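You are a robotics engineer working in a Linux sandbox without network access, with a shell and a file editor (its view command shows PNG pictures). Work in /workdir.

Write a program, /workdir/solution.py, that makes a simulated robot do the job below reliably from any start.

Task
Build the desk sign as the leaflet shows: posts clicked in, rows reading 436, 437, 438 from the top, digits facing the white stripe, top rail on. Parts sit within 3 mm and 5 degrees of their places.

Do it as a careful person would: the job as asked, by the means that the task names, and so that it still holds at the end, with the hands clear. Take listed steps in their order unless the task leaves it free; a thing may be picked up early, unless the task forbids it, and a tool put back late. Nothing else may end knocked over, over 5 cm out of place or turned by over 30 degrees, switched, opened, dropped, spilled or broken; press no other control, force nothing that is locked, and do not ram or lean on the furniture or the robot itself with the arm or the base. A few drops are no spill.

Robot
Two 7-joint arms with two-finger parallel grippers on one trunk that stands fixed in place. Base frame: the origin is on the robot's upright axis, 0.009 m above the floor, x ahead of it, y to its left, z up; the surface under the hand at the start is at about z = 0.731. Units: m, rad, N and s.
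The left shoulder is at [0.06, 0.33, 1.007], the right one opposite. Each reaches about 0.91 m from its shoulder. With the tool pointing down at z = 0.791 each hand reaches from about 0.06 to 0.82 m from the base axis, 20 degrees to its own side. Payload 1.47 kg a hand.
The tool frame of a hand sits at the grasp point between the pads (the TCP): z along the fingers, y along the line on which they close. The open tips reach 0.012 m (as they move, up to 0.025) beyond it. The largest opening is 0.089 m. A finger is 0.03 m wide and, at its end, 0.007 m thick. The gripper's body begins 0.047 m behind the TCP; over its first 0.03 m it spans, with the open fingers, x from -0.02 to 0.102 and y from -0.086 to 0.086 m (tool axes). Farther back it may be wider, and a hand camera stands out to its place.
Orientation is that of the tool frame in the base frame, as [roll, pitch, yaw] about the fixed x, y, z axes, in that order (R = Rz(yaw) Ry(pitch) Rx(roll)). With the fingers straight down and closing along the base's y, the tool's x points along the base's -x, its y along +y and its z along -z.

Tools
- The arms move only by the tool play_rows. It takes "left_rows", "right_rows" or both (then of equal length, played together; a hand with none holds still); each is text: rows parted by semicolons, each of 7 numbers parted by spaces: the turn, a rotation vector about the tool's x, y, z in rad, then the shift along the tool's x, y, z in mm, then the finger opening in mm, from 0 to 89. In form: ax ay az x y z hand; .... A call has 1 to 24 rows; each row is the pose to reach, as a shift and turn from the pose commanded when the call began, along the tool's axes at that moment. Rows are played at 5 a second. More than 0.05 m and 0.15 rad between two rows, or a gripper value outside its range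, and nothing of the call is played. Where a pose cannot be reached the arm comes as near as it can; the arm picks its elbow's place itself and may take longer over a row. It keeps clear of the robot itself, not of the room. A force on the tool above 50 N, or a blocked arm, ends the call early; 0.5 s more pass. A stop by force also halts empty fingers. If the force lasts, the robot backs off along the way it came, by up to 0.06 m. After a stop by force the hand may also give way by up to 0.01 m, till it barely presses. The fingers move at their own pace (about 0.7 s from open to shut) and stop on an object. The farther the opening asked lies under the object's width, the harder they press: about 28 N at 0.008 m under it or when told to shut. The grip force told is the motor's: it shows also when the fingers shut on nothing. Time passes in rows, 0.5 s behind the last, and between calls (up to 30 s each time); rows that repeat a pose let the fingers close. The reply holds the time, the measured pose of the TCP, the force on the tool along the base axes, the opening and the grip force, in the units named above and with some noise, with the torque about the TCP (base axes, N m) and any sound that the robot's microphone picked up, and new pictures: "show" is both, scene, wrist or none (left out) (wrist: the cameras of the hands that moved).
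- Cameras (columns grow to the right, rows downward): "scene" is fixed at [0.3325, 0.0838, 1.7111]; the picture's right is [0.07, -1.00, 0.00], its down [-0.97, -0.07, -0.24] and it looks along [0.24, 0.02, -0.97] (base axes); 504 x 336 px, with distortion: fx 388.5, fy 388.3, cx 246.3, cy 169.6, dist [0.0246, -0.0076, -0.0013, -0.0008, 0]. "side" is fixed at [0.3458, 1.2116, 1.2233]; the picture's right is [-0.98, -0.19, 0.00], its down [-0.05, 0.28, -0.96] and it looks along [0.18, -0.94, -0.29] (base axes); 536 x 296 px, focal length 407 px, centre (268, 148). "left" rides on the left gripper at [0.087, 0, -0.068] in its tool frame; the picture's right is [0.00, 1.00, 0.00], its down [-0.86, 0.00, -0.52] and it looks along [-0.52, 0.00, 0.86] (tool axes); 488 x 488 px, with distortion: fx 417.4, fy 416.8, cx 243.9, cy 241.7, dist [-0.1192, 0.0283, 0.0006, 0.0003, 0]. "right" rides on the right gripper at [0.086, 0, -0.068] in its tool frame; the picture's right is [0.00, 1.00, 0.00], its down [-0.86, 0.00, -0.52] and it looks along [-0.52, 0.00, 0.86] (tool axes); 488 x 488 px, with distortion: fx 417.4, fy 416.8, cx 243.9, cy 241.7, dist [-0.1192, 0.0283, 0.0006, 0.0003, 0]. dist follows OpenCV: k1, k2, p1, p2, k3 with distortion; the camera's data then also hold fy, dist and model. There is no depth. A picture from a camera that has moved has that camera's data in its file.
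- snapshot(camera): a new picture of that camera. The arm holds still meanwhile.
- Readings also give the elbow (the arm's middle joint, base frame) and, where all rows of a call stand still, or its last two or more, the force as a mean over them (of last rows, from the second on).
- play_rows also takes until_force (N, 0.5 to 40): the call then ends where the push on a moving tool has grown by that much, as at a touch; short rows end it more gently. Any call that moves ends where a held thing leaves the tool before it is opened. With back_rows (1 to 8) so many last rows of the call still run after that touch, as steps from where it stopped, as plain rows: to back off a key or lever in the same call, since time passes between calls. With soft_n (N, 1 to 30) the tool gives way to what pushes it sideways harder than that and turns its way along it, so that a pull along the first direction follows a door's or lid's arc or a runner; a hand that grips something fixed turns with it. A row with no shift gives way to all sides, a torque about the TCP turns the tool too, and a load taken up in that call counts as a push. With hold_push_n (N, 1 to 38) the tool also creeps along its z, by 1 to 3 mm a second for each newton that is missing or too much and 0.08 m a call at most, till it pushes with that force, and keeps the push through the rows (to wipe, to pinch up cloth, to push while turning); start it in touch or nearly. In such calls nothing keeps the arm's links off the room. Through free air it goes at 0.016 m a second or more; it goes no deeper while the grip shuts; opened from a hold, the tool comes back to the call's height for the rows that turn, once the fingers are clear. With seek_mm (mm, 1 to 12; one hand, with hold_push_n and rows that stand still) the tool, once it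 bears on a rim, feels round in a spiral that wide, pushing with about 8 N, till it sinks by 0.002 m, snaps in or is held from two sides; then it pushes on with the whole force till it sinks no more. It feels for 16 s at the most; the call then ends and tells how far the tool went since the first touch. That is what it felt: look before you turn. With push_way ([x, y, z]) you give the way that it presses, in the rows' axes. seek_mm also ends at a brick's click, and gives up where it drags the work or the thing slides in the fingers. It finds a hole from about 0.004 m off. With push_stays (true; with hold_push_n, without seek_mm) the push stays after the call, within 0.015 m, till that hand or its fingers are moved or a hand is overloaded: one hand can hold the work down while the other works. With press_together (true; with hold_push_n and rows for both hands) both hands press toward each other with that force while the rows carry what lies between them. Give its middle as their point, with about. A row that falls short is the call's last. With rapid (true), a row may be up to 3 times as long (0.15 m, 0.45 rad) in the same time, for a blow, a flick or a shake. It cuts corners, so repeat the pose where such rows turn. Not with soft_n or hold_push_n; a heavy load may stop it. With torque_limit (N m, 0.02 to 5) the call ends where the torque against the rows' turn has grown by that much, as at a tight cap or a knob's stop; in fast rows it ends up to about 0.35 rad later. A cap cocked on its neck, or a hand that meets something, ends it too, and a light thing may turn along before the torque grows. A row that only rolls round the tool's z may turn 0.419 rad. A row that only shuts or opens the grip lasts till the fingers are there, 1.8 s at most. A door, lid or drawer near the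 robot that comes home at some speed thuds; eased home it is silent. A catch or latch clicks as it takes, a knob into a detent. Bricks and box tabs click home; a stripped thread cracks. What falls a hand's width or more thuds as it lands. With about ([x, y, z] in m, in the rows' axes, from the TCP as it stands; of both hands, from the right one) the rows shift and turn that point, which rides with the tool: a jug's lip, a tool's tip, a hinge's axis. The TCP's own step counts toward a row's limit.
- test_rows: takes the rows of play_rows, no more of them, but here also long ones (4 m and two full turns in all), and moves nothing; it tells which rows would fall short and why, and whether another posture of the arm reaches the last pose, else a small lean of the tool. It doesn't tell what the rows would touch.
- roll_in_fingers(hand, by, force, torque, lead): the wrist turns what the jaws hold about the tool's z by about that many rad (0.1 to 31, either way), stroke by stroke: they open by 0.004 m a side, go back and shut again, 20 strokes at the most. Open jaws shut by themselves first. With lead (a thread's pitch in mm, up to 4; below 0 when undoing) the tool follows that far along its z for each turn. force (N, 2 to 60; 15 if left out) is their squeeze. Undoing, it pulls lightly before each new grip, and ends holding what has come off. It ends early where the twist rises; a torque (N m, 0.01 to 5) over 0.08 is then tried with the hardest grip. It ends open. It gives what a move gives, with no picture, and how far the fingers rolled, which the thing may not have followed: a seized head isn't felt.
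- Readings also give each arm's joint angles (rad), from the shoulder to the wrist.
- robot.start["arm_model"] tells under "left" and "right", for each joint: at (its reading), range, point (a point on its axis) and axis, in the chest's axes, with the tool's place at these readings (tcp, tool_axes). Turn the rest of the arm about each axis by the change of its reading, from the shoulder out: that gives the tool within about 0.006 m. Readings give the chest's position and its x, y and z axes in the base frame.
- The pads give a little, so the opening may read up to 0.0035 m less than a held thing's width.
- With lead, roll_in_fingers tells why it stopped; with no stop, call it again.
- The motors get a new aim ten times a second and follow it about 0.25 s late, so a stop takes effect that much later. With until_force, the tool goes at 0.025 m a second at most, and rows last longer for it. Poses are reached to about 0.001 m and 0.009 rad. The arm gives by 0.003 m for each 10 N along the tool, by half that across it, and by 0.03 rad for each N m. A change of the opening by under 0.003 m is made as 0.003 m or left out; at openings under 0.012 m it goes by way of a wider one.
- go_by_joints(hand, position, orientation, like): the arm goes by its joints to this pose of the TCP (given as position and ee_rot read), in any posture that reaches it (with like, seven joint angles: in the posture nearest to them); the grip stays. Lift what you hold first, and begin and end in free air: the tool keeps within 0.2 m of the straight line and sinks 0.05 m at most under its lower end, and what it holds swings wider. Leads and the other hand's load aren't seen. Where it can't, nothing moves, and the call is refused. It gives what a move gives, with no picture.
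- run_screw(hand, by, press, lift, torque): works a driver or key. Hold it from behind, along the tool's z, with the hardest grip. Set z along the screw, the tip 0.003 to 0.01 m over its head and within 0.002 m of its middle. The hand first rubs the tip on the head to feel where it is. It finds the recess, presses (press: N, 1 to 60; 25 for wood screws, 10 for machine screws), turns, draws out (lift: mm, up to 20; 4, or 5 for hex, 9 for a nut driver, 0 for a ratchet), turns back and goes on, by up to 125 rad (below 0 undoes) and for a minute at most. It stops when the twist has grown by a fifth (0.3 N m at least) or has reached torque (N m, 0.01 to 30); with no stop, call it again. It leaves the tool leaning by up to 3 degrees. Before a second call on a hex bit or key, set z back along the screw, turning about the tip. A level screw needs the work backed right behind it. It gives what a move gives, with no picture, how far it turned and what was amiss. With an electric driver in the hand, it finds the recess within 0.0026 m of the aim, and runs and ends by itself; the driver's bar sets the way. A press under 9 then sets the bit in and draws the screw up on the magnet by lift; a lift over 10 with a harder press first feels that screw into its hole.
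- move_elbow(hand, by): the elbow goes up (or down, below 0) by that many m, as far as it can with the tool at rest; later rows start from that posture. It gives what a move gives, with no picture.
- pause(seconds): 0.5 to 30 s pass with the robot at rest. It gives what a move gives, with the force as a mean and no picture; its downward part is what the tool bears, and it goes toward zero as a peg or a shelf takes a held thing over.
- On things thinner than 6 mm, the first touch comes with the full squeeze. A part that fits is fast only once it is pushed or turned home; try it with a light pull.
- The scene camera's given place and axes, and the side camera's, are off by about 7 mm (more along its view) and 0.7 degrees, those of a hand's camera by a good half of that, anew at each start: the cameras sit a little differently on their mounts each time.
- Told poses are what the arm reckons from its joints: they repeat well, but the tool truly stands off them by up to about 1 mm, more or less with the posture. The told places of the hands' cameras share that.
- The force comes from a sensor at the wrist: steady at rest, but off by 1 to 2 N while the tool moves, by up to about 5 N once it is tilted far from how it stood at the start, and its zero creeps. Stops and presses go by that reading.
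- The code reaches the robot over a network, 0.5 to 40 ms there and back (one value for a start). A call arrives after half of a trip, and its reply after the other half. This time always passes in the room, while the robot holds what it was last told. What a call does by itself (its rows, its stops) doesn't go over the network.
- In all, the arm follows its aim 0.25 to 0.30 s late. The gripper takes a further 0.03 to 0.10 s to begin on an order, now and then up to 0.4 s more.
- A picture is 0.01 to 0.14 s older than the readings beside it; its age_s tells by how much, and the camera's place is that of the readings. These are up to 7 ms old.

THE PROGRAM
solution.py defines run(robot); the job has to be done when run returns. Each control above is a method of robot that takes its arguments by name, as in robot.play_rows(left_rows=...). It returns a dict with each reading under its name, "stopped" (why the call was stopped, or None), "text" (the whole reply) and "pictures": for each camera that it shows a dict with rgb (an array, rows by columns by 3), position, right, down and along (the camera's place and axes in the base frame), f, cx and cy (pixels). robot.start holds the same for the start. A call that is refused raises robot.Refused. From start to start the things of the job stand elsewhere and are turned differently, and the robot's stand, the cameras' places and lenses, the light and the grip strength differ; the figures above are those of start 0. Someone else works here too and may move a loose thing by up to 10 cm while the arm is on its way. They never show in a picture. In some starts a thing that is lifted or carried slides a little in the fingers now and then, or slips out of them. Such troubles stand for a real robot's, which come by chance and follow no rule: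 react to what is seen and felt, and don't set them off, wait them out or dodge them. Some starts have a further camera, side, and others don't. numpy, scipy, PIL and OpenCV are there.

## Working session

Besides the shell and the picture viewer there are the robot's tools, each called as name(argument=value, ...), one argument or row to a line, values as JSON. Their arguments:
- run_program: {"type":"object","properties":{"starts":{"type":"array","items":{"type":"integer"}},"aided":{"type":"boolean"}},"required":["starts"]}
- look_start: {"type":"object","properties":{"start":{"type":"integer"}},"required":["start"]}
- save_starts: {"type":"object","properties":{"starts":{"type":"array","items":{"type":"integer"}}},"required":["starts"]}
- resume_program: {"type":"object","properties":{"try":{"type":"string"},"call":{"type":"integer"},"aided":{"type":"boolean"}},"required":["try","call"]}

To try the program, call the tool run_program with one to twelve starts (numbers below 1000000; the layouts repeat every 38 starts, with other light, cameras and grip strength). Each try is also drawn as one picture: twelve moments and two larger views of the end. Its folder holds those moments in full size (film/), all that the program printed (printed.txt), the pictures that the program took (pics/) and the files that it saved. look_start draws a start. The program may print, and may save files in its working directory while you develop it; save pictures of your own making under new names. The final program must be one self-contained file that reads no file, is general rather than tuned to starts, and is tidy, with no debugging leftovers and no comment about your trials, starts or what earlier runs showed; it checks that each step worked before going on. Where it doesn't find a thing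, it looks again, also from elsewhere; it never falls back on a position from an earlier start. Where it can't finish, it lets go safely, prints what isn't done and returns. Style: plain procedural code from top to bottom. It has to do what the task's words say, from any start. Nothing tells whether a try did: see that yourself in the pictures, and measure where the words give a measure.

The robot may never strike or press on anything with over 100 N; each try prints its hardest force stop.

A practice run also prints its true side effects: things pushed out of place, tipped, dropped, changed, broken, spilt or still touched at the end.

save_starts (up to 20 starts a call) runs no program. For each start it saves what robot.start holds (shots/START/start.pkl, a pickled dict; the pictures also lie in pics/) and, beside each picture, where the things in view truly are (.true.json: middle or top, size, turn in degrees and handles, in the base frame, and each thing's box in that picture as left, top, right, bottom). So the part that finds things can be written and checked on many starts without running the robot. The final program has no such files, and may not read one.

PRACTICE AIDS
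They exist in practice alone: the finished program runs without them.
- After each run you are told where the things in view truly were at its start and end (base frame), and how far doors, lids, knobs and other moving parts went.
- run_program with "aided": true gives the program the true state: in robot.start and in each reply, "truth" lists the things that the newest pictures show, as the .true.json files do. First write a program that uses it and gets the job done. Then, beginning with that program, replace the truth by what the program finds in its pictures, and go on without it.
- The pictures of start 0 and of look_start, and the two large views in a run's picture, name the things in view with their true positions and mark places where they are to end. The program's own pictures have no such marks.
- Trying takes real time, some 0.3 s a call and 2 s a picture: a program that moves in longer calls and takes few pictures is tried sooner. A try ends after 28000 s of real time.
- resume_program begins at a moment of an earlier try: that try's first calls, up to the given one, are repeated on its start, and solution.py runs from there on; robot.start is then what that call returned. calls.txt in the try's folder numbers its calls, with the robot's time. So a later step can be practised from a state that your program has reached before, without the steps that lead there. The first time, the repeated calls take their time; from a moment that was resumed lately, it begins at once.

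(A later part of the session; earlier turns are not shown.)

run_program(
  starts=[0,1,2,3,4,5,6,7,9,10,11,13],
  aided=true,
)

```text
start 0: the program ran to its end; ended at 1111 s after 521 calls; force stops 0; side effects: none; picture: runs/017_start0/film.png
truly, at the start (base frame, m): number four tile middle [0.547, 0.296, 0.76], turned -93.0 degrees; number three tile middle [0.619, 0.349, 0.76], turned -93.0 degrees; number eight tile middle [0.528, -0.086, 0.76], turned -93.0 degrees; number four tile middle [0.614, 0.238, 0.76], turned -93.0 degrees; number three tile middle [0.531, -0.031, 0.76], turned -93.0 degrees; number seven tile middle [0.598, -0.09, 0.76], turned -93.0 degrees; number four tile middle [0.595, -0.145, 0.76], turned -93.0 degrees; number three tile middle [0.544, 0.241, 0.76], turned -93.0 degrees; number six tile middle [0.617, 0.293, 0.76], turned -93.0 degrees; sign top rail middle [0.514, 0.089, 0.748], turned 88.0 degrees; grooved post middle [0.688, 0.314, 0.81], turned -93.0 degrees; grooved post middle [0.685, 0.256, 0.81], turned -93.0 degrees; grooved post middle [0.669, -0.059, 0.81], turned -93.0 degrees; grooved post middle [0.667, -0.117, 0.81], turned -93.0 degrees; number two tile middle [0.549, 0.352, 0.76], turned -93.0 degrees; filler cap middle [0.498, -0.301, 0.74], turned 87.0 degrees
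truly, at the end (base frame, m): number four tile middle [0.662, 0.147, 0.819], turned -92.0 degrees; number three tile middle [0.66, 0.099, 0.858], turned -93.0 degrees; number eight tile middle [0.658, 0.051, 0.781], turned -93.0 degrees; number four tile middle [0.662, 0.147, 0.781], turned -93.0 degrees; number three tile middle [0.66, 0.099, 0.819], turned -92.0 degrees; number seven tile middle [0.658, 0.051, 0.819], turned -93.0 degrees; number four tile middle [0.662, 0.147, 0.858], turned -93.0 degrees; number three tile middle [0.66, 0.099, 0.781], turned -93.0 degrees; number six tile middle [0.658, 0.051, 0.858], turned -93.0 degrees; sign top rail middle [0.66, 0.099, 0.885], turned 87.0 degrees; grooved post middle [0.663, 0.171, 0.817], turned -93.0 degrees; grooved post middle [0.661, 0.123, 0.817], turned -92.0 degrees; grooved post middle [0.659, 0.075, 0.817], turned -93.0 degrees; grooved post middle [0.656, 0.027, 0.817], turned -93.0 degrees; purple cutting middle [0.478, -0.38, 0.787], turned 167.0 degrees; green cutting middle [0.545, -0.383, 0.787], turned 87.0 degrees
post 2: it slipped out of the fingers
the 4 of 437: it slipped out of the fingers
standing back: the left hand was stopped on its way
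the top rail: the fingers did not close on it
The sign is built.
t 1111.0 calls 521

start 1: the program ran to its end; ended at 856 s after 432 calls; force stops 0; side effects: none; picture: runs/017_start1/film.png
truly, at the start (base frame, m): number four tile middle [0.542, 0.287, 0.763], turned -89.0 degrees; number three tile middle [0.619, 0.351, 0.763], turned -89.0 degrees; number eight tile middle [0.552, -0.144, 0.763], turned -89.0 degrees; number four tile middle [0.622, 0.226, 0.763], turned -89.0 degrees; number three tile middle [0.55, -0.082, 0.763], turned -89.0 degrees; number seven tile middle [0.63, -0.142, 0.763], turned -89.0 degrees; number four tile middle [0.632, -0.205, 0.763], turned -89.0 degrees; number three tile middle [0.543, 0.224, 0.763], turned -89.0 degrees; number six tile middle [0.621, 0.288, 0.763], turned -89.0 degrees; sign top rail middle [0.599, 0.057, 0.75], turned -82.0 degrees; grooved post middle [0.699, 0.317, 0.819], turned -89.0 degrees; grooved post middle [0.7, 0.252, 0.819], turned -89.0 degrees; grooved post middle [0.708, -0.103, 0.819], turned -89.0 degrees; grooved post middle [0.709, -0.167, 0.819], turned -89.0 degrees; number five tile middle [0.629, -0.08, 0.763], turned -89.0 degrees; number two tile middle [0.541, 0.349, 0.763], turned -89.0 degrees
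truly, at the end (base frame, m): number four tile middle [0.684, 0.128, 0.83], turned -88.0 degrees; number three tile middle [0.685, 0.075, 0.873], turned -89.0 degrees; number eight tile middle [0.685, 0.021, 0.787], turned -89.0 degrees; number four tile middle [0.684, 0.128, 0.787], turned -89.0 degrees; number three tile middle [0.684, 0.075, 0.787], turned -89.0 degrees; number seven tile middle [0.686, 0.021, 0.83], turned -89.0 degrees; number four tile middle [0.684, 0.128, 0.873], turned -89.0 degrees; number three tile middle [0.684, 0.074, 0.83], turned -89.0 degrees; number six tile middle [0.686, 0.021, 0.873], turned -89.0 degrees; sign top rail middle [0.685, 0.074, 0.904], turned 91.0 degrees; grooved post middle [0.683, 0.155, 0.827], turned -89.0 degrees; grooved post middle [0.684, 0.101, 0.827], turned -89.0 degrees; grooved post middle [0.685, 0.048, 0.827], turned -89.0 degrees; grooved post middle [0.686, -0.006, 0.827], turned -89.0 degrees; purple cutting middle [0.527, -0.417, 0.788], turned 171.0 degrees; number two tile middle [0.541, 0.349, 0.763], turned -89.0 degrees
The sign is built.
t 856.3 calls 432

start 2: the program ran to its end; ended at 1082 s after 626 calls; force stops 0; side effects: none; picture: runs/017_start2/film.png
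truly, at the start (base frame, m): number four tile middle [0.581, 0.344, 0.776], turned -84.0 degrees; number three tile middle [0.651, 0.414, 0.776], turned -84.0 degrees; number eight tile middle [0.628, -0.079, 0.776], turned -84.0 degrees; number four tile middle [0.665, 0.291, 0.776], turned -84.0 degrees; number three tile middle [0.621, -0.018, 0.776], turned -84.0 degrees; number seven tile middle [0.705, -0.071, 0.776], turned -84.0 degrees; number four tile middle [0.712, -0.132, 0.776], turned -84.0 degrees; number three tile middle [0.588, 0.283, 0.776], turned -84.0 degrees; number six tile middle [0.658, 0.353, 0.776], turned -84.0 degrees; sign top rail middle [0.603, 0.179, 0.763], turned -170.0 degrees; grooved post middle [0.732, 0.388, 0.832], turned -84.0 degrees; grooved post middle [0.739, 0.324, 0.832], turned -84.0 degrees; grooved post middle [0.779, -0.025, 0.832], turned -84.0 degrees; grooved post middle [0.786, -0.089, 0.832], turned -84.0 degrees; number two tile middle [0.574, 0.405, 0.776], turned -84.0 degrees; propagator deck middle [0.653, -0.594, 0.756], turned -84.0 degrees
truly, at the end (base frame, m): number four tile middle [0.581, 0.344, 0.776], turned -84.0 degrees; number three tile middle [0.651, 0.414, 0.776], turned -84.0 degrees; number eight tile middle [0.628, -0.08, 0.776], turned -84.0 degrees; number four tile middle [0.615, 0.084, 0.776], turned -120.0 degrees; number three tile middle [0.622, -0.018, 0.776], turned -84.0 degrees; number seven tile middle [0.706, -0.071, 0.776], turned -84.0 degrees; number four tile middle [0.712, -0.132, 0.776], turned -84.0 degrees; number three tile middle [0.588, 0.282, 0.776], turned -84.0 degrees; number six tile middle [0.658, 0.352, 0.776], turned -84.0 degrees; sign top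 rail middle [0.602, 0.179, 0.763], turned -170.0 degrees; grooved post middle [0.718, 0.222, 0.839], turned -79.0 degrees; grooved post middle [0.729, 0.17, 0.839], turned -79.0 degrees; grooved post middle [0.739, 0.117, 0.839], turned -79.0 degrees; grooved post middle [0.749, 0.065, 0.839], turned -79.0 degrees; number two tile middle [0.574, 0.405, 0.776], turned -84.0 degrees
post 4: it has not gone home
post 4: it has not gone home
the 4 of 438: the board has been moved
the 4 of 438: it does not go in
the 4 of 438: it does not go in
the 4 of 438: it does not go in
the 4 of 438: it does not go in
the 4 of 438: it does not go in
the 4 of 438: it does not go in
the 4 of 438: it does not go in
the 4 of 438: it does not go in
Giving up: the 4 of 438 is not in.
Not done: the 4 of 438, the 3 of 438, the 8 of 438, the 4 of 437, the 3 of 437, the 7 of 437, the 4 of 436, the 3 of 436, the 6 of 436, the top rail.
t 1082.4 calls 626

start 3: the program ran to its end; ended at 531 s after 167 calls; force stops 0; side effects: none; picture: runs/017_start3/film.png
truly, at the start (base frame, m): number four tile middle [0.572, 0.302, 0.779], turned -94.0 degrees; number three tile middle [0.649, 0.355, 0.779], turned -94.0 degrees; number eight tile middle [0.546, -0.101, 0.779], turned -94.0 degrees; number four tile middle [0.642, 0.238, 0.779], turned -94.0 degrees; number three tile middle [0.549, -0.043, 0.779], turned -94.0 degrees; number seven tile middle [0.619, -0.106, 0.779], turned -94.0 degrees; number four tile middle [0.615, -0.164, 0.779], turned -94.0 degrees; number three tile middle [0.568, 0.243, 0.779], turned -94.0 degrees; number six tile middle [0.646, 0.297, 0.779], turned -94.0 degrees; sign top rail middle [0.58, -0.162, 0.767], turned -91.0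 degrees; grooved post middle [0.721, 0.317, 0.832], turned -94.0 degrees; grooved post middle [0.717, 0.257, 0.832], turned -94.0 degrees; grooved post middle [0.695, -0.075, 0.832], turned -94.0 degrees; grooved post middle [0.691, -0.136, 0.832], turned -94.0 degrees; filler cap middle [0.516, -0.305, 0.758], turned 86.0 degrees; purple cutting middle [0.492, -0.384, 0.806], turned 166.0 degrees
truly, at the end (base frame, m): number four tile middle [0.572, 0.302, 0.779], turned -94.0 degrees; number three tile middle [0.649, 0.355, 0.779], turned -94.0 degrees; number eight tile middle [0.546, -0.101, 0.779], turned -94.0 degrees; number four tile middle [0.642, 0.238, 0.779], turned -94.0 degrees; number three tile middle [0.549, -0.043, 0.779], turned -94.0 degrees; number seven tile middle [0.619, -0.106, 0.779], turned -94.0 degrees; number four tile middle [0.615, -0.164, 0.779], turned -94.0 degrees; number three tile middle [0.568, 0.243, 0.779], turned -94.0 degrees; number six tile middle [0.646, 0.297, 0.779], turned -94.0 degrees; sign top rail middle [0.58, -0.162, 0.767], turned -91.0 degrees; grooved post middle [0.721, 0.317, 0.832], turned -94.0 degrees; grooved post middle [0.717, 0.257, 0.832], turned -94.0 degrees; grooved post middle [0.695, -0.075, 0.832], turned -94.0 degrees; grooved post middle [0.691, -0.136, 0.832], turned -94.0 degrees; purple cutting middle [0.492, -0.384, 0.806], turned 166.0 degrees; green cutting middle [0.561, -0.388, 0.806], turned 86.0 degrees
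post 2: it is not where it was
post 2: it is not to be seen
post 2: it is not to be seen
Giving up: post 2 is not in.
Not done: post 2, post 1, post 3, post 4, the 4 of 438, the 3 of 438, the 8 of 438, the 4 of 437, the 3 of 437, the 7 of 437, the 4 of 436, the 3 of 436, the 6 of 436, the top rail.
t 530.5 calls 167

start 4: the program ran to its end; ended at 1111 s after 514 calls; force stops 0; side effects: none; picture: runs/017_start4/film.png
truly, at the start (base frame, m): number four tile middle [0.596, 0.27, 0.767], turned -97.0 degrees; number three tile middle [0.68, 0.322, 0.767], turned -97.0 degrees; number eight tile middle [0.547, -0.151, 0.767], turned -97.0 degrees; number four tile middle [0.666, 0.2, 0.767], turned -97.0 degrees; number three tile middle [0.554, -0.09, 0.767], turned -97.0 degrees; number seven tile middle [0.624, -0.16, 0.767], turned -97.0 degrees; number four tile middle [0.617, -0.221, 0.767], turned -97.0 degrees; number three tile middle [0.589, 0.209, 0.767], turned -97.0 degrees; number six tile middle [0.673, 0.261, 0.767], turned -97.0 degrees; sign top rail middle [0.578, 0.059, 0.754], turned -97.0 degrees; grooved post middle [0.753, 0.278, 0.823], turned -97.0 degrees; grooved post middle [0.745, 0.215, 0.823], turned -97.0 degrees; grooved post middle [0.705, -0.132, 0.823], turned -97.0 degrees; grooved post middle [0.697, -0.195, 0.823], turned -97.0 degrees; filler cap middle [0.511, -0.344, 0.744], turned 83.0 degrees; purple cutting middle [0.49, -0.422, 0.789], turned 163.0 degrees
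truly, at the end (base frame, m): number four tile middle [0.712, 0.096, 0.833], turned -96.0 degrees; number three tile middle [0.706, 0.044, 0.875], turned -96.0 degrees; number eight tile middle [0.7, -0.009, 0.791], turned -97.0 degrees; number four tile middle [0.712, 0.096, 0.791], turned -97.0 degrees; number three tile middle [0.706, 0.043, 0.791], turned -97.0 degrees; number seven tile middle [0.7, -0.009, 0.833], turned -97.0 degrees; number four tile middle [0.712, 0.096, 0.875], turned -96.0 degrees; number three tile middle [0.706, 0.043, 0.833], turned -97.0 degrees; number six tile middle [0.7, -0.009, 0.875], turned -96.0 degrees; sign top rail middle [0.706, 0.043, 0.906], turned -97.0 degrees; grooved post middle [0.715, 0.123, 0.83], turned -97.0 degrees; grooved post middle [0.709, 0.07, 0.83], turned -96.0 degrees; grooved post middle [0.703, 0.017, 0.83], turned -97.0 degrees; grooved post middle [0.697, -0.035, 0.83], turned -96.0 degrees; purple cutting middle [0.49, -0.422, 0.789], turned 163.0 degrees; green cutting middle [0.554, -0.429, 0.789], turned 83.0 degrees
the 6 of 436: it sits otherwise in the fingers than was planned
The sign is built.
t 1110.9 calls 514

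start 5: the program ran to its end; ended at 572 s after 197 calls; force stops 0; side effects: none; picture: runs/017_start5/film.png
truly, at the start (base frame, m): number four tile middle [0.602, 0.247, 0.772], turned -92.0 degrees; number three tile middle [0.676, 0.301, 0.772], turned -92.0 degrees; number eight tile middle [0.588, -0.145, 0.772], turned -92.0 degrees; number four tile middle [0.672, 0.187, 0.772], turned -92.0 degrees; number three tile middle [0.59, -0.088, 0.772], turned -92.0 degrees; number seven tile middle [0.659, -0.147, 0.772], turned -92.0 degrees; number four tile middle [0.657, -0.204, 0.772], turned -92.0 degrees; number three tile middle [0.6, 0.19, 0.772], turned -92.0 degrees; number six tile middle [0.674, 0.244, 0.772], turned -92.0 degrees; sign top rail middle [0.601, 0.051, 0.761], turned -92.0 degrees; grooved post middle [0.746, 0.266, 0.824], turned -92.0 degrees; grooved post middle [0.744, 0.207, 0.824], turned -92.0 degrees; grooved post middle [0.732, -0.116, 0.824], turned -92.0 degrees; grooved post middle [0.73, -0.174, 0.824], turned -92.0 degrees; number five tile middle [0.661, -0.091, 0.772], turned -92.0 degrees; filler cap middle [0.562, -0.355, 0.751], turned 88.0 degrees
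truly, at the end (base frame, m): number four tile middle [0.602, 0.247, 0.772], turned -92.0 degrees; number three tile middle [0.676, 0.301, 0.772], turned -92.0 degrees; number eight tile middle [0.588, -0.145, 0.772], turned -92.0 degrees; number four tile middle [0.672, 0.187, 0.772], turned -92.0 degrees; number three tile middle [0.59, -0.088, 0.772], turned -92.0 degrees; number seven tile middle [0.659, -0.147, 0.772], turned -92.0 degrees; number four tile middle [0.657, -0.204, 0.772], turned -92.0 degrees; number three tile middle [0.6, 0.19, 0.772], turned -92.0 degrees; number six tile middle [0.674, 0.244, 0.772], turned -92.0 degrees; sign top rail middle [0.601, 0.051, 0.761], turned -92.0 degrees; grooved post middle [0.725, 0.121, 0.811], turned -92.0 degrees; grooved post middle [0.721, 0.071, 0.831], turned -93.0 degrees; grooved post middle [0.732, -0.116, 0.824], turned -92.0 degrees; grooved post middle [0.73, -0.174, 0.824], turned -92.0 degrees; purple cutting middle [0.548, -0.435, 0.796], turned 168.0 degrees; green cutting middle [0.612, -0.437, 0.796], turned 88.0 degrees
post 1: it slipped out of the fingers
post 1: it is not to be seen
post 1: it is not to be seen
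Giving up: post 1 is not in.
Not done: post 1, post 3, post 4, the 4 of 438, the 3 of 438, the 8 of 438, the 4 of 437, the 3 of 437, the 7 of 437, the 4 of 436, the 3 of 436, the 6 of 436, the top rail.
t 572.4 calls 197

start 6: the program ran to its end; ended at 840 s after 418 calls; force stops 0; side effects: none; picture: runs/017_start6/film.png
truly, at the start (base frame, m): number four tile middle [0.467, 0.254, 0.777], turned -83.0 degrees; number three tile middle [0.535, 0.322, 0.777], turned -83.0 degrees; number eight tile middle [0.515, -0.154, 0.777], turned -83.0 degrees; number four tile middle [0.549, 0.204, 0.777], turned -83.0 degrees; number three tile middle [0.508, -0.095, 0.777], turned -83.0 degrees; number seven tile middle [0.59, -0.146, 0.777], turned -83.0 degrees; number four tile middle [0.597, -0.205, 0.777], turned -83.0 degrees; number three tile middle [0.474, 0.195, 0.777], turned -83.0 degrees; number six tile middle [0.542, 0.263, 0.777], turned -83.0 degrees; sign top rail middle [0.475, 0.061, 0.765], turned 64.0 degrees; grooved post middle [0.614, 0.297, 0.831], turned -83.0 degrees; grooved post middle [0.621, 0.236, 0.831], turned -83.0 degrees; grooved post middle [0.66, -0.101, 0.831], turned -83.0 degrees; grooved post middle [0.667, -0.163, 0.831], turned -83.0 degrees; number five tile middle [0.583, -0.086, 0.777], turned -83.0 degrees; number two tile middle [0.46, 0.314, 0.777], turned -83.0 degrees
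truly, at the end (base frame, m): number four tile middle [0.617, 0.116, 0.841], turned -83.0 degrees; number three tile middle [0.622, 0.066, 0.882], turned -83.0 degrees; number eight tile middle [0.628, 0.015, 0.8], turned -83.0 degrees; number four tile middle [0.616, 0.116, 0.8], turned -83.0 degrees; number three tile middle [0.622, 0.065, 0.841], turned -83.0 degrees; number seven tile middle [0.628, 0.014, 0.841], turned -84.0 degrees; number four tile middle [0.616, 0.116, 0.883], turned -84.0 degrees; number three tile middle [0.622, 0.065, 0.8], turned -83.0 degrees; number six tile middle [0.628, 0.014, 0.882], turned -83.0 degrees; sign top rail middle [0.622, 0.065, 0.912], turned 97.0 degrees; grooved post middle [0.613, 0.142, 0.839], turned -83.0 degrees; grooved post middle [0.619, 0.091, 0.839], turned -84.0 degrees; grooved post middle [0.625, 0.04, 0.839], turned -83.0 degrees; grooved post middle [0.631, -0.011, 0.839], turned -84.0 degrees; purple cutting middle [0.522, -0.437, 0.799], turned 177.0 degrees; number two tile middle [0.46, 0.314, 0.777], turned -83.0 degrees
The sign is built.
t 839.7 calls 418

start 7: the program ran to its end; ended at 870 s after 442 calls; force stops 0; side effects: none; picture: runs/017_start7/film.png
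truly, at the start (base frame, m): number four tile middle [0.563, 0.264, 0.778], turned -94.0 degrees; number three tile middle [0.636, 0.314, 0.778], turned -94.0 degrees; number eight tile middle [0.537, -0.112, 0.778], turned -94.0 degrees; number four tile middle [0.628, 0.205, 0.778], turned -94.0 degrees; number three tile middle [0.541, -0.057, 0.778], turned -94.0 degrees; number seven tile middle [0.606, -0.117, 0.778], turned -94.0 degrees; number four tile middle [0.602, -0.171, 0.778], turned -94.0 degrees; number three tile middle [0.56, 0.21, 0.778], turned -94.0 degrees; number six tile middle [0.632, 0.26, 0.778], turned -94.0 degrees; sign top rail middle [0.528, 0.057, 0.767], turned 167.0 degrees; grooved post middle [0.702, 0.278, 0.828], turned -94.0 degrees; grooved post middle [0.698, 0.222, 0.828], turned -94.0 degrees; grooved post middle [0.677, -0.088, 0.828], turned -94.0 degrees; grooved post middle [0.673, -0.145, 0.828], turned -94.0 degrees; number two tile middle [0.567, 0.319, 0.778], turned -94.0 degrees; sign parts board middle [0.614, 0.072, 0.762], turned -94.0 degrees
truly, at the end (base frame, m): number four tile middle [0.674, 0.114, 0.837], turned -94.0 degrees; number three tile middle [0.671, 0.068, 0.874], turned -94.0 degrees; number eight tile middle [0.668, 0.021, 0.799], turned -94.0 degrees; number four tile middle [0.674, 0.114, 0.799], turned -94.0 degrees; number three tile middle [0.671, 0.068, 0.799], turned -93.0 degrees; number seven tile middle [0.668, 0.021, 0.837], turned -94.0 degrees; number four tile middle [0.674, 0.115, 0.874], turned -94.0 degrees; number three tile middle [0.671, 0.068, 0.837], turned -94.0 degrees; number six tile middle [0.667, 0.021, 0.874], turned -94.0 degrees; sign top rail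 middle [0.671, 0.068, 0.902], turned 86.0 degrees; grooved post middle [0.676, 0.138, 0.834], turned -94.0 degrees; grooved post middle [0.672, 0.091, 0.834], turned -94.0 degrees; grooved post middle [0.669, 0.044, 0.834], turned -95.0 degrees; grooved post middle [0.666, -0.003, 0.834], turned -94.0 degrees; purple cutting middle [0.486, -0.408, 0.802], turned 166.0 degrees; green cutting middle [0.549, -0.412, 0.802], turned 86.0 degrees
The sign is built.
t 870.2 calls 442

start 9: the program ran to its end; ended at 936 s after 436 calls; force stops 0; side effects: none; picture: runs/017_start9/film.png
truly, at the start (base frame, m): number four tile middle [0.554, 0.36, 0.773], turned -86.0 degrees; number three tile middle [0.624, 0.424, 0.773], turned -86.0 degrees; number eight tile middle [0.581, -0.045, 0.773], turned -86.0 degrees; number four tile middle [0.632, 0.306, 0.773], turned -86.0 degrees; number three tile middle [0.577, 0.014, 0.773], turned -86.0 degrees; number seven tile middle [0.655, -0.04, 0.773], turned -86.0 degrees; number four tile middle [0.659, -0.099, 0.773], turned -86.0 degrees; number three tile middle [0.558, 0.301, 0.773], turned -86.0 degrees; number six tile middle [0.628, 0.365, 0.773], turned -86.0 degrees; sign top rail middle [0.569, 0.125, 0.761], turned 154.0 degrees; grooved post middle [0.7, 0.395, 0.827], turned -86.0 degrees; grooved post middle [0.704, 0.335, 0.827], turned -86.0 degrees; grooved post middle [0.727, 0.0, 0.827], turned -86.0 degrees; grooved post middle [0.731, -0.061, 0.827], turned -86.0 degrees; number two tile middle [0.55, 0.419, 0.773], turned -86.0 degrees; number five tile middle [0.651, 0.019, 0.773], turned -86.0 degrees
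truly, at the end (base frame, m): number four tile middle [0.694, 0.216, 0.837], turned -86.0 degrees; number three tile middle [0.697, 0.167, 0.877], turned -86.0 degrees; number eight tile middle [0.7, 0.116, 0.796], turned -86.0 degrees; number four tile middle [0.693, 0.216, 0.796], turned -86.0 degrees; number three tile middle [0.697, 0.167, 0.837], turned -86.0 degrees; number seven tile middle [0.7, 0.116, 0.837], turned -86.0 degrees; number four tile middle [0.694, 0.216, 0.877], turned -86.0 degrees; number three tile middle [0.697, 0.166, 0.796], turned -86.0 degrees; number six tile middle [0.7, 0.116, 0.877], turned -86.0 degrees; sign top rail middle [0.697, 0.166, 0.907], turned 94.0 degrees; grooved post middle [0.692, 0.242, 0.834], turned -85.0 degrees; grooved post middle [0.695, 0.192, 0.834], turned -86.0 degrees; grooved post middle [0.699, 0.141, 0.834], turned -86.0 degrees; grooved post middle [0.702, 0.09, 0.834], turned -87.0 degrees; number two tile middle [0.55, 0.419, 0.773], turned -86.0 degrees; purple cutting middle [0.574, -0.331, 0.795], turned 174.0 degrees
The sign is built.
t 936.4 calls 436

start 10: the program ran to its end; ended at 843 s after 425 calls; force stops 0; side effects: none; picture: runs/017_start10/film.png
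truly, at the start (base frame, m): number four tile middle [0.494, 0.191, 0.766], turned -86.0 degrees; number three tile middle [0.558, 0.25, 0.766], turned -86.0 degrees; number eight tile middle [0.521, -0.185, 0.766], turned -86.0 degrees; number four tile middle [0.566, 0.141, 0.766], turned -86.0 degrees; number three tile middle [0.517, -0.131, 0.766], turned -86.0 degrees; number seven tile middle [0.59, -0.18, 0.766], turned -86.0 degrees; number four tile middle [0.593, -0.235, 0.766], turned -86.0 degrees; number three tile middle [0.498, 0.136, 0.766], turned -86.0 degrees; number six tile middle [0.562, 0.196, 0.766], turned -86.0 degrees; sign top rail middle [0.488, 0.038, 0.755], turned 28.0 degrees; grooved post middle [0.629, 0.224, 0.816], turned -86.0 degrees; grooved post middle [0.633, 0.168, 0.816], turned -86.0 degrees; grooved post middle [0.656, -0.143, 0.816], turned -86.0 degrees; grooved post middle [0.66, -0.199, 0.816], turned -86.0 degrees; number two tile middle [0.49, 0.245, 0.766], turned -86.0 degrees; sign parts board middle [0.571, 0.007, 0.75], turned -86.0 degrees
truly, at the end (base frame, m): number four tile middle [0.624, 0.058, 0.825], turned -86.0 degrees; number three tile middle [0.628, 0.012, 0.862], turned -86.0 degrees; number eight tile middle [0.631, -0.035, 0.787], turned -86.0 degrees; number four tile middle [0.624, 0.058, 0.787], turned -86.0 degrees; number three tile middle [0.627, 0.011, 0.825], turned -87.0 degrees; number seven tile middle [0.631, -0.036, 0.825], turned -86.0 degrees; number four tile middle [0.625, 0.059, 0.862], turned -86.0 degrees; number three tile middle [0.628, 0.011, 0.787], turned -86.0 degrees; number six tile middle [0.631, -0.035, 0.862], turned -86.0 degrees; sign top rail middle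 [0.628, 0.011, 0.89], turned 94.0 degrees; grooved post middle [0.622, 0.082, 0.822], turned -86.0 degrees; grooved post middle [0.626, 0.035, 0.822], turned -87.0 degrees; grooved post middle [0.629, -0.012, 0.822], turned -86.0 degrees; grooved post middle [0.633, -0.059, 0.822], turned -85.0 degrees; purple cutting middle [0.508, -0.486, 0.792], turned 174.0 degrees; filler cap middle [0.516, -0.405, 0.746], turned 94.0 degrees
The sign is built.
t 842.8 calls 425

start 11: the program ran to its end; ended at 1062 s after 501 calls; force stops 0; side effects: none; picture: runs/017_start11/film.png
truly, at the start (base frame, m): number four tile middle [0.569, 0.3, 0.772], turned -84.0 degrees; number three tile middle [0.631, 0.363, 0.772], turned -84.0 degrees; number eight tile middle [0.611, -0.077, 0.772], turned -84.0 degrees; number four tile middle [0.644, 0.254, 0.772], turned -84.0 degrees; number three tile middle [0.605, -0.022, 0.772], turned -84.0 degrees; number seven tile middle [0.68, -0.069, 0.772], turned -84.0 degrees; number four tile middle [0.687, -0.124, 0.772], turned -84.0 degrees; number three tile middle [0.575, 0.246, 0.772], turned -84.0 degrees; number six tile middle [0.637, 0.308, 0.772], turned -84.0 degrees; sign top rail middle [0.514, 0.318, 0.751], turned -80.0 degrees; grooved post middle [0.704, 0.34, 0.822], turned -84.0 degrees; grooved post middle [0.71, 0.283, 0.822], turned -84.0 degrees; grooved post middle [0.745, -0.028, 0.822], turned -84.0 degrees; grooved post middle [0.752, -0.085, 0.822], turned -84.0 degrees; number five tile middle [0.674, -0.014, 0.772], turned -84.0 degrees; filler cap middle [0.616, -0.295, 0.752], turned 96.0 degrees
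truly, at the end (base frame, m): number four tile middle [0.705, 0.173, 0.831], turned -84.0 degrees; number three tile middle [0.711, 0.125, 0.869], turned -83.0 degrees; number eight tile middle [0.717, 0.078, 0.793], turned -84.0 degrees; number four tile middle [0.705, 0.173, 0.793], turned -83.0 degrees; number three tile middle [0.711, 0.125, 0.793], turned -83.0 degrees; number seven tile middle [0.717, 0.078, 0.831], turned -84.0 degrees; number four tile middle [0.705, 0.173, 0.869], turned -83.0 degrees; number three tile middle [0.71, 0.125, 0.831], turned -83.0 degrees; number six tile middle [0.716, 0.078, 0.869], turned -84.0 degrees; sign top rail middle [0.711, 0.125, 0.897], turned 96.0 degrees; grooved post middle [0.703, 0.196, 0.829], turned -84.0 degrees; grooved post middle [0.708, 0.149, 0.829], turned -83.0 degrees; grooved post middle [0.714, 0.102, 0.829], turned -84.0 degrees; grooved post middle [0.719, 0.055, 0.829], turned -84.0 degrees; number two tile middle [0.562, 0.355, 0.772], turned -84.0 degrees; purple cutting middle [0.611, -0.377, 0.798], turned 176.0 degrees
the 3 of 437: it slipped out of the fingers
the top rail: it is not where it was
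the top rail: it sits otherwise in the fingers than was planned
The sign is built.
t 1062.2 calls 501

start 13: the program ran to its end; ended at 987 s after 448 calls; force stops 0; side effects: none; picture: runs/017_start13/film.png
truly, at the start (base frame, m): number four tile middle [0.556, 0.384, 0.768], turned -83.0 degrees; number three tile middle [0.62, 0.449, 0.768], turned -83.0 degrees; number eight tile middle [0.602, -0.003, 0.768], turned -83.0 degrees; number four tile middle [0.633, 0.337, 0.768], turned -83.0 degrees; number three tile middle [0.595, 0.053, 0.768], turned -83.0 degrees; number seven tile middle [0.673, 0.006, 0.768], turned -83.0 degrees; number four tile middle [0.68, -0.051, 0.768], turned -83.0 degrees; number three tile middle [0.562, 0.328, 0.768], turned -83.0 degrees; number six tile middle [0.626, 0.393, 0.768], turned -83.0 degrees; sign top rail middle [0.523, 0.219, 0.754], turned 146.0 degrees; grooved post middle [0.694, 0.426, 0.819], turned -83.0 degrees; grooved post middle [0.701, 0.367, 0.819], turned -83.0 degrees; grooved post middle [0.739, 0.048, 0.819], turned -83.0 degrees; grooved post middle [0.746, -0.01, 0.819], turned -83.0 degrees; number two tile middle [0.549, 0.441, 0.768], turned -83.0 degrees; filler cap middle [0.609, -0.216, 0.747], turned 97.0 degrees
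truly, at the end (base frame, m): number four tile middle [0.698, 0.254, 0.828], turned -83.0 degrees; number three tile middle [0.703, 0.205, 0.867], turned -84.0 degrees; number eight tile middle [0.709, 0.158, 0.789], turned -83.0 degrees; number four tile middle [0.697, 0.254, 0.789], turned -84.0 degrees; number three tile middle [0.702, 0.206, 0.828], turned -83.0 degrees; number seven tile middle [0.709, 0.158, 0.828], turned -83.0 degrees; number four tile middle [0.697, 0.254, 0.867], turned -83.0 degrees; number three tile middle [0.703, 0.205, 0.789], turned -83.0 degrees; number six tile middle [0.709, 0.158, 0.867], turned -83.0 degrees; sign top rail middle [0.703, 0.205, 0.896], turned 97.0 degrees; grooved post middle [0.694, 0.278, 0.826], turned -83.0 degrees; grooved post middle [0.7, 0.23, 0.826], turned -83.0 degrees; grooved post middle [0.706, 0.181, 0.826], turned -83.0 degrees; grooved post middle [0.712, 0.133, 0.826], turned -83.0 degrees; number two tile middle [0.549, 0.441, 0.768], turned -83.0 degrees; purple cutting middle [0.601, -0.298, 0.795], turned 177.0 degrees
The sign is built.
t 986.6 calls 448
```

```bash
cd /workdir && ls && wc -l src/* && cat src/a_head.py src/b_robot.py
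```

```text
base1.py
bench_measure.py
build.sh
dev.py
e1.py
e2.py
e3.py
e4.py
e5.py
ed.py
exp_survey.py
kin0.py
lg.sh
lib0.py
pics
reach0.py
refs.pkl
runs
shots
show.py
show2.py
solution.py
src
start0
t1.py
t10.py
t11.py
t12.py
t13.py
t2.py
t3.py
t4.py
t5.py
t6.py
t7.py
t8.py
t9.py
v
z_dev.py
  113 src/a_head.py
  254 src/b_robot.py
  121 src/c_kit.py
   70 src/d_cam.py
  110 src/e_fit.py
  198 src/f_search.py
   70 src/g_find.py
   52 src/h_read.py
  134 src/i_plan.py
  225 src/j_look.py
  242 src/k_work.py
   86 src/l_main.py
 1675 total
"""Builds the desk sign: four posts, three rows of digit tiles, the top rail."""
import itertools
from types import SimpleNamespace

import cv2
import numpy as np
from scipy.spatial.transform import Rotation

MM = 0.001
HANDS = ("left", "right")
SIDE = {"left": 1, "right": -1}
OTHER = {"left": "right", "right": "left"}
X, Y, Z = np.eye(3)

# All that is known at the moment: the robot, its readings, the kit and the parts.
now = SimpleNamespace()


class Trouble(Exception):
    """A step did not work out; the caller looks again and has another go."""


# ---------------------------------------------------------------- geometry

def frame(position=(0, 0, 0), rotation=np.eye(3)):
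    """4 x 4 poses from positions and rotation matrices (single or stacked)."""
    position, rotation = np.asarray(position, float), np.asarray(rotation, float)
    pose = np.zeros(np.broadcast_shapes(position.shape[:-1], rotation.shape[:-2]) + (4, 4))
    pose[..., :3, :3], pose[..., :3, 3], pose[..., 3, 3] = rotation, position, 1
    return pose


def spin(vector):
    """Rotation matrices from rotation vectors."""
    vector = np.asarray(vector, float)
    return Rotation.from_rotvec(vector.reshape(-1, 3)).as_matrix().reshape(vector.shape + (3,))


def turn(axis, degrees):
    return frame(rotation=spin(np.multiply.outer(np.radians(degrees), axis)))


def apply(pose, points):
    return points @ np.swapaxes(pose[..., :3, :3], -1, -2) + (pose[..., None, :3, 3] if pose.ndim > 2 else pose[:3, 3])


def nudged(pose, twist):
    """The pose shifted by twist[:3] and turned about its origin by twist[3:], in base axes."""
    return frame(pose[..., :3, 3] + twist[..., :3], spin(twist[..., 3:]) @ pose[..., :3, :3])


def difference(pose, reference):
    """The twist that nudges the reference onto the pose."""
    relative = pose[..., :3, :3] @ np.swapaxes(reference[..., :3, :3], -1, -2)
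    angles = Rotation.from_matrix(relative.reshape(-1, 3, 3)).as_rotvec().reshape(relative.shape[:-1])
    return np.concatenate([pose[..., :3, 3] - reference[..., :3, 3], angles], -1)


def raised(pose, height):
    return frame(np.multiply.outer(height, Z)) @ pose


def length(vectors):
    return np.linalg.norm(vectors, axis=-1)


def unit(vectors):
    return vectors / np.maximum(length(vectors), 1e-12)[..., None]


def blocks(spans, scale=1.0):
    """Boxes as (poses, half sizes) from rows of x0, x1, y0, y1, z0, z1 in mm."""
    spans = np.reshape(spans, (-1, 3, 2)) * MM * scale
    return frame(spans.mean(2)), np.abs(spans[..., 1] - spans[..., 0]) / 2


def placed(pose, boxes):
    return pose[..., None, :, :] @ boxes[0], boxes[1]


def joined(groups):
    return np.concatenate([g[0] for g in groups], -3), np.concatenate([g[1] for g in groups])


def clearance(boxes, obstacles, far=0.04):
    """Least gap between each stacked set of boxes and the obstacles; below 0 they overlap."""
    (poses, halves), (fixed, sizes) = boxes, obstacles
    poses = poses.reshape(-1, len(halves), 4, 4)
    gaps = np.full(len(poses), far)
    extent = np.einsum("nbij,bj->nbi", np.abs(poses[..., :3, :3]), halves)
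    for pose, size in zip(fixed, sizes):
        apart = np.abs(poses[..., :3, 3] - pose[:3, 3]) - extent - np.abs(pose[:3, :3]) @ size
        n, b = np.nonzero(apart.max(-1) < gaps.clip(0)[:, None])
        if len(n):
            local = np.linalg.inv(pose) @ poses[n, b]
            own = np.swapaxes(local[:, :3, :3], 1, 2)
            crossed = unit(np.cross(own[:, :, None], np.eye(3)).reshape(-1, 9, 3) + 1e-9)
            axes = np.concatenate([own, np.broadcast_to(np.eye(3), own.shape), crossed], 1)
            reach = np.abs(axes) @ size + (np.abs(axes @ local[:, :3, :3]) * halves[b, None]).sum(-1)
            np.minimum.at(gaps, n, (np.abs(axes @ local[:, :3, 3:])[..., 0] - reach).max(1))
    return gaps


def hidden(eye, points, boxes, slack=0.0):
    """Which points have a box between them and the eye (a box around the eye does not count)."""
    inverse = np.linalg.inv(boxes[0])
    origin, halves = apply(inverse, eye[None]), (boxes[1][:, None] + slack).clip(0)
    rays = apply(inverse, points) - origin + 1e-12
    low, high = (-halves - origin) / rays, (halves - origin) / rays
    enter, leave = np.minimum(low, high).max(-1), np.maximum(low, high).min(-1)
    return ((enter < leave) & (enter < 1) & (enter > 0)).any(0)


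# ---------------------------------------------------------------- the arms

REST = np.array([0.5, -0.3, -0.5, 1.7, -0.2, 1.5, -1.2])    # elbow up and a little outward
OPEN = 0.088


def tool(hand):
    angles = Rotation.from_euler("xyz", now.readings[hand + "_ee_rot"])
    return frame(now.readings[hand + "_position"], angles.as_matrix())


def joints(hand):
    return np.array(now.readings[hand + "_joint angles"])


def force(hand):
    return np.array(now.readings[hand + "_contact_force"])


def opening(hand):
    return float(np.clip(now.readings[hand + "_gripper_width"], 0, OPEN))


def tip_depth(gap):
    """How far the finger tips reach beyond the TCP at an opening."""
    return np.sqrt(0.055 ** 2 - (gap / 2 - 0.009) ** 2) - 0.030


def hand_boxes(gap):
    """The gripper with its camera and wrist, in the tool frame."""
    inner, tip = gap / 2 / MM, tip_depth(gap) / MM
    fingers = [(-x, x, s * (inner + y0), s * (inner + y1), tip - z1, tip - z0)
               for x, y0, y1, z0, z1 in ((15, 0, 6, 0, 38), (8, 6, 13, 6, 40), (16, 3, 20, 38, 55), (16, 3, 41, 51, 100))
               for s in (1, -1)]
    return blocks(fingers + [(-24, 24, -54, 54, -75, -47), (-38, 38, -54, 54, -150, -70), (67, 107, -17, 17, -88, -46),
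                             (-57, 80, -22, 22, -122, -76), (-46, 46, -46, 46, -295, -150)])


def chain(hand, angles):
    """Tool poses, joint points and joint axes for stacked joint angles."""
    model = now.robot.start["arm_model"][hand]
    pose = frame(np.tile(now.readings["chest position"], (len(angles), 1)), np.transpose(now.readings["chest axes"]))
    points, axes = [], []
    for k, (point, axis) in enumerate(zip(np.array(model["point"]), unit(np.array(model["axis"])))):
        points.append(pose[:, :3, :3] @ point + pose[:, :3, 3])
        axes.append(pose[:, :3, :3] @ axis)
        rotation = spin(np.outer(angles[:, k] - model["at"][k], axis))
        pose = pose @ frame(point - rotation @ point, rotation)
    return pose @ frame(model["tcp"], np.transpose(model["tool_axes"])), np.stack(points, 1), np.stack(axes, 1)


def link_boxes(hand, angles):
    """Upper arm and forearm as boxes in the base frame."""
    points = chain(hand, angles)[1]
    start, end = points[:, [0, 3]], points[:, [3, 5]]
    along = unit(end - start)
    across = unit(np.cross(along, Y + 1e-3))
    halves = np.c_[length(end - start)[0] / 2 + 0.05, np.full((2, 2), 0.055)]
    return frame((start + end) / 2, np.stack([along, across, np.cross(along, across)], -1)), halves


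def arm_boxes(hand):
    links = link_boxes(hand, joints(hand)[None])
    return joined([placed(tool(hand), hand_boxes(opening(hand))), (links[0][0], links[1])])


def postures(hand, poses, seeds=None):
    """Joint angles for stacked tool poses, and the room (rad) they leave to the joints' limits."""
    limits = np.array(now.robot.start["arm_model"][hand]["range"])
    limits[3, 0] = 0.5                                           # the arm is straight here
    angles = np.tile(REST, (len(poses), 1)) if seeds is None else np.array(seeds)
    for step in range(22):
        reached, points, axes = chain(hand, angles)
        if step == 0 and seeds is None:
            swing = np.einsum("nij,nik->njk", reached[:, :3, :3], poses[:, :3, :3])
            roll = np.arctan2(swing[:, 1, 0] - swing[:, 0, 1], swing[:, 0, 0] + swing[:, 1, 1])
            angles[:, 6] += roll * np.sum(axes[:, 6] * reached[:, :3, 2], -1)
            continue
        angles[:, 6] = (angles[:, 6] + np.pi) % (2 * np.pi) - np.pi if seeds is None else angles[:, 6]
        error = difference(poses, reached) * [1, 1, 1, 0.3, 0.3, 0.3]
        jacobian = np.concatenate([np.cross(axes, reached[:, None, :3, 3] - points), 0.3 * axes], -1)
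        pull = (REST - angles) * [0.1, 0, 0.4, 0, 0.1, 0, 0] * (step < 16)
        normal = np.swapaxes(jacobian, 1, 2) @ jacobian + 2e-4 * np.eye(6)
        change = pull + (jacobian @ np.linalg.solve(normal, (error - (pull[:, None] @ jacobian)[:, 0])[..., None]))[..., 0]
        angles += change / np.maximum(1, np.abs(change).max(1, keepdims=True) / 0.5)
        angles[:, :6] = angles[:, :6].clip(*limits[:6].T)
    room = np.minimum(angles - limits[:, 0], limits[:, 1] - angles).min(1)
    return angles, np.where(length(error) < 0.002, room, -1.0)


def note(reply):
    """Keeps the readings of a reply and any click in it, and watches over the part that is held."""
    now.readings, part = reply, now.held
    now.clicked |= any(word in line for line in reply["text"].splitlines() if "heard" in line for word in ("snap", "click"))
    if part is not None:
        part.pose = tool(part.hand) @ part.in_hand
        if opening(part.hand) < part.gripped - 0.003:
            now.held = None
            lose(part, "it slipped out of the fingers")
    return reply


def lose(part, why):
    """Marks a part as one that has to be looked for."""
    part.last, part.pose, part.strayed = apply(part.pose, part.shape.middle), None, True
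    raise Trouble(why)


def play(hand, steps, gap=None, **options):
    """Plays poses given in the tool frame as it stands; tells whether the call ran to its end."""
    now.gap[hand] = now.gap[hand] if gap is None else gap
    rows = [[*twist[3:], *twist[:3] / MM, now.gap[hand] / MM] for twist in difference(steps, np.eye(4))]
    text = "; ".join(" ".join("%.4f" % value for value in row) for row in rows)
    try:
        reply = note(now.robot.play_rows(**{hand + "_rows": text}, **options))
    except now.robot.Refused as refusal:
        raise Trouble("move refused: %s" % refusal)
    return not reply["stopped"] and "out of reach" not in reply["text"]


def grip(hand, gap):
    play(hand, np.eye(4)[None], gap)


def line(start, end, count):
    return nudged(start, np.outer(np.arange(1, count + 1) / count, difference(end, start)))


def follow(hand, path, **options):
    """Plays a list of base-frame poses, in as many calls as that takes; it ends where the hand is stopped or falls short."""
    for chunk in np.array_split(path, -(-len(path) // 24)):
        if not play(hand, np.linalg.inv(tool(hand)) @ chunk, **options) or length(difference(chunk[-1], tool(hand))[3:]) > 0.1:
            return False
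    return True


def row_count(start, end, stride):
    twist = difference(end, start)
    return int(max(length(twist[:3]) / stride, length(twist[3:]) / 0.12)) + 1


def rows_along(corners, stride):
    return np.concatenate([line(a, b, row_count(a, b, stride)) for a, b in zip(corners, corners[1:])])


def move(hand, goal, stride=0.02, **options):
    """Straight to the goal in rows of the given length."""
    return follow(hand, rows_along([tool(hand), goal], stride), **options)


def free_hands():
    return [hand for hand in HANDS if now.held is None or now.held.hand != hand]


def carried_boxes(hand):
    """The hand and what it holds, in the tool frame."""
    boxes = hand_boxes(max(opening(hand), now.gap[hand]))
    if hand not in free_hands():
        boxes = joined([boxes, placed(now.held.in_hand, now.held.shape.boxes)])
    return boxes


def arm_gaps(hand, poses, seeds, obstacles):
    """How far the upper arm and forearm keep from the obstacles with the tool at each pose; -1 where it is out of reach."""
    angles, room = postures(hand, poses, np.broadcast_to(seeds, (len(poses), 7)))
    return np.where(room > 0, clearance(link_boxes(hand, angles), obstacles), -1)


def exits(hand, pose, posture, obstacles):
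    """Points to which a hand can go from a pose straight and without turning, and the gaps that it has there."""
    outward = SIDE[hand] * Y
    ways = unit(np.array([Z, -X, outward, Z - X, outward - X, Z + outward, Z - X + outward, -pose[:3, 2]]))
    shifts = ways[:, None] * np.arange(0, 0.245, 0.01)[:, None]
    gaps = clearance(placed(frame(shifts) @ pose, carried_boxes(hand)), obstacles).reshape(shifts.shape[:2])
    wanted = np.minimum(0.012, min(0.01, gaps[0, 0] - 0.002) + 0.1 * length(shifts[..., :2]))
    free = np.logical_and.accumulate(gaps >= wanted, 1) & np.isin(np.arange(25), (3, 7, 12, 18, 24))
    shifts, gaps = np.vstack([np.zeros(3), shifts[free]]), np.append(gaps[0, 0], gaps[free])
    keep = arm_gaps(hand, frame(shifts) @ pose, posture, obstacles) > 0
    keep[0] = True
    return pose[:3, 3] + shifts[keep], gaps[keep]


def route(hand, goal, posture):
    """Legs of a free path to the goal: straight out, across with the wrist turning the way its joints do, and straight in."""
    start, obstacles = tool(hand), joined([scene_boxes(now.held), arm_boxes(OTHER[hand])])
    (outs, out_gaps), (ins, in_gaps) = exits(hand, start, joints(hand), obstacles), exits(hand, goal, posture, obstacles)
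    i, j = np.indices((len(outs), len(ins))).reshape(2, -1)
    span = length(outs[i] - ins[j])
    low = np.maximum(0, now.table + 0.13 - outs[i, 2]) + np.maximum(0, now.table + 0.13 - ins[j, 2])
    order = np.argsort(length(outs[i] - outs[0]) + span + length(ins[j] - ins[0]) + 3 * low * (span > 0.08) + 0.02 * (i > 0) + 0.02 * (j > 0))
    share = np.linspace(0, 1, 41)[:, None]
    seeds = joints(hand) + share * (posture - joints(hand))
    rotations = np.concatenate([[start[:3, :3]], chain(hand, seeds[1:-1])[0][:, :3, :3], [goal[:3, :3]]])
    swing = length(difference(frame(rotation=rotations[1:]), frame(rotation=rotations[:-1]))).sum()
    arm_margin = min(0.01, clearance(link_boxes(hand, seeds[[0, -1]]), obstacles).min() - 0.005)
    for wanted, widening in ((0.015, 0.2), (0.004, 0.05)):
        tried = 0
        for batch in np.array_split(order, len(order) // 30 + 1):
            paths = frame(outs[i[batch], None] + share * (ins[j[batch]] - outs[i[batch]])[:, None], rotations)
            gaps = clearance(placed(paths, carried_boxes(hand)), obstacles).reshape(len(batch), -1)
            gone = widening * (span[batch, None] + 0.1 * swing)
            least = np.minimum(out_gaps[i[batch], None] + gone * share.T, in_gaps[j[batch], None] + gone * (1 - share.T)) - 0.002
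            for path in paths[(gaps >= np.minimum(wanted, least)).all(1)][:8]:
                tried += 1
                if arm_gaps(hand, path[4:-1:4], seeds[4:-1:4], obstacles).min() > arm_margin:
                    count = int(max(length((path[0] - path[-1])[:3, 3]) / 0.035, swing / 0.1, np.ptp(seeds, axis=0).max() / 0.11)) + 1
                    across = path[np.unique(np.linspace(0, 40, count + 1).round().astype(int))]
                    return [rows_along(leg, 0.045) for leg in ([start, path[0]], across, [path[-1], goal]) if np.ptp(leg, axis=0).max() > 1e-4]
            if tried > 60:
                break
    return None


def travel(hand, goal, posture=None):
    """Takes the hand to the goal through free air."""
    legs = route(hand, goal, postures(hand, goal[None])[0][0] if posture is None else posture)
    if legs is None:
        raise Trouble("no free way for the %s hand" % hand)
    for leg in legs:
        if not follow(hand, leg):
            raise Trouble("the %s hand was stopped on its way" % hand)
    miss = difference(goal, tool(hand))
    if length(miss[:3]) > 0.01 or length(miss[3:]) > 0.06:
        raise Trouble("the %s hand fell short" % hand)


def parking(hand):
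    return frame([0.30, 0.42 * SIDE[hand], now.table + 0.36]) @ turn(Z, 60 * SIDE[hand]) @ turn(Y, 180)


def go_home(hand):
    """By the joints to the parking place, which also unwinds the arm."""
    goal = parking(hand)
    angles = Rotation.from_matrix(goal[:3, :3]).as_euler("xyz")
    try:
        note(now.robot.go_by_joints(hand=hand, position=goal[:3, 3].tolist(), orientation=angles.tolist(),
                                    like=postures(hand, goal[None])[0][0].tolist()))
    except now.robot.Refused:
        return False
    return True


def park(hand):
    """Takes a hand out of the way; if the other one bars that, it goes first."""
    goal = parking(hand)
    posture = postures(hand, goal[None])[0][0]
    if length(difference(goal, tool(hand))) > 0.05:
        if route(hand, goal, posture) is None:
            travel(OTHER[hand], parking(OTHER[hand]))
        travel(hand, goal, posture)
    if np.abs(joints(hand) - posture).max() > 0.25:
        go_home(hand)
```

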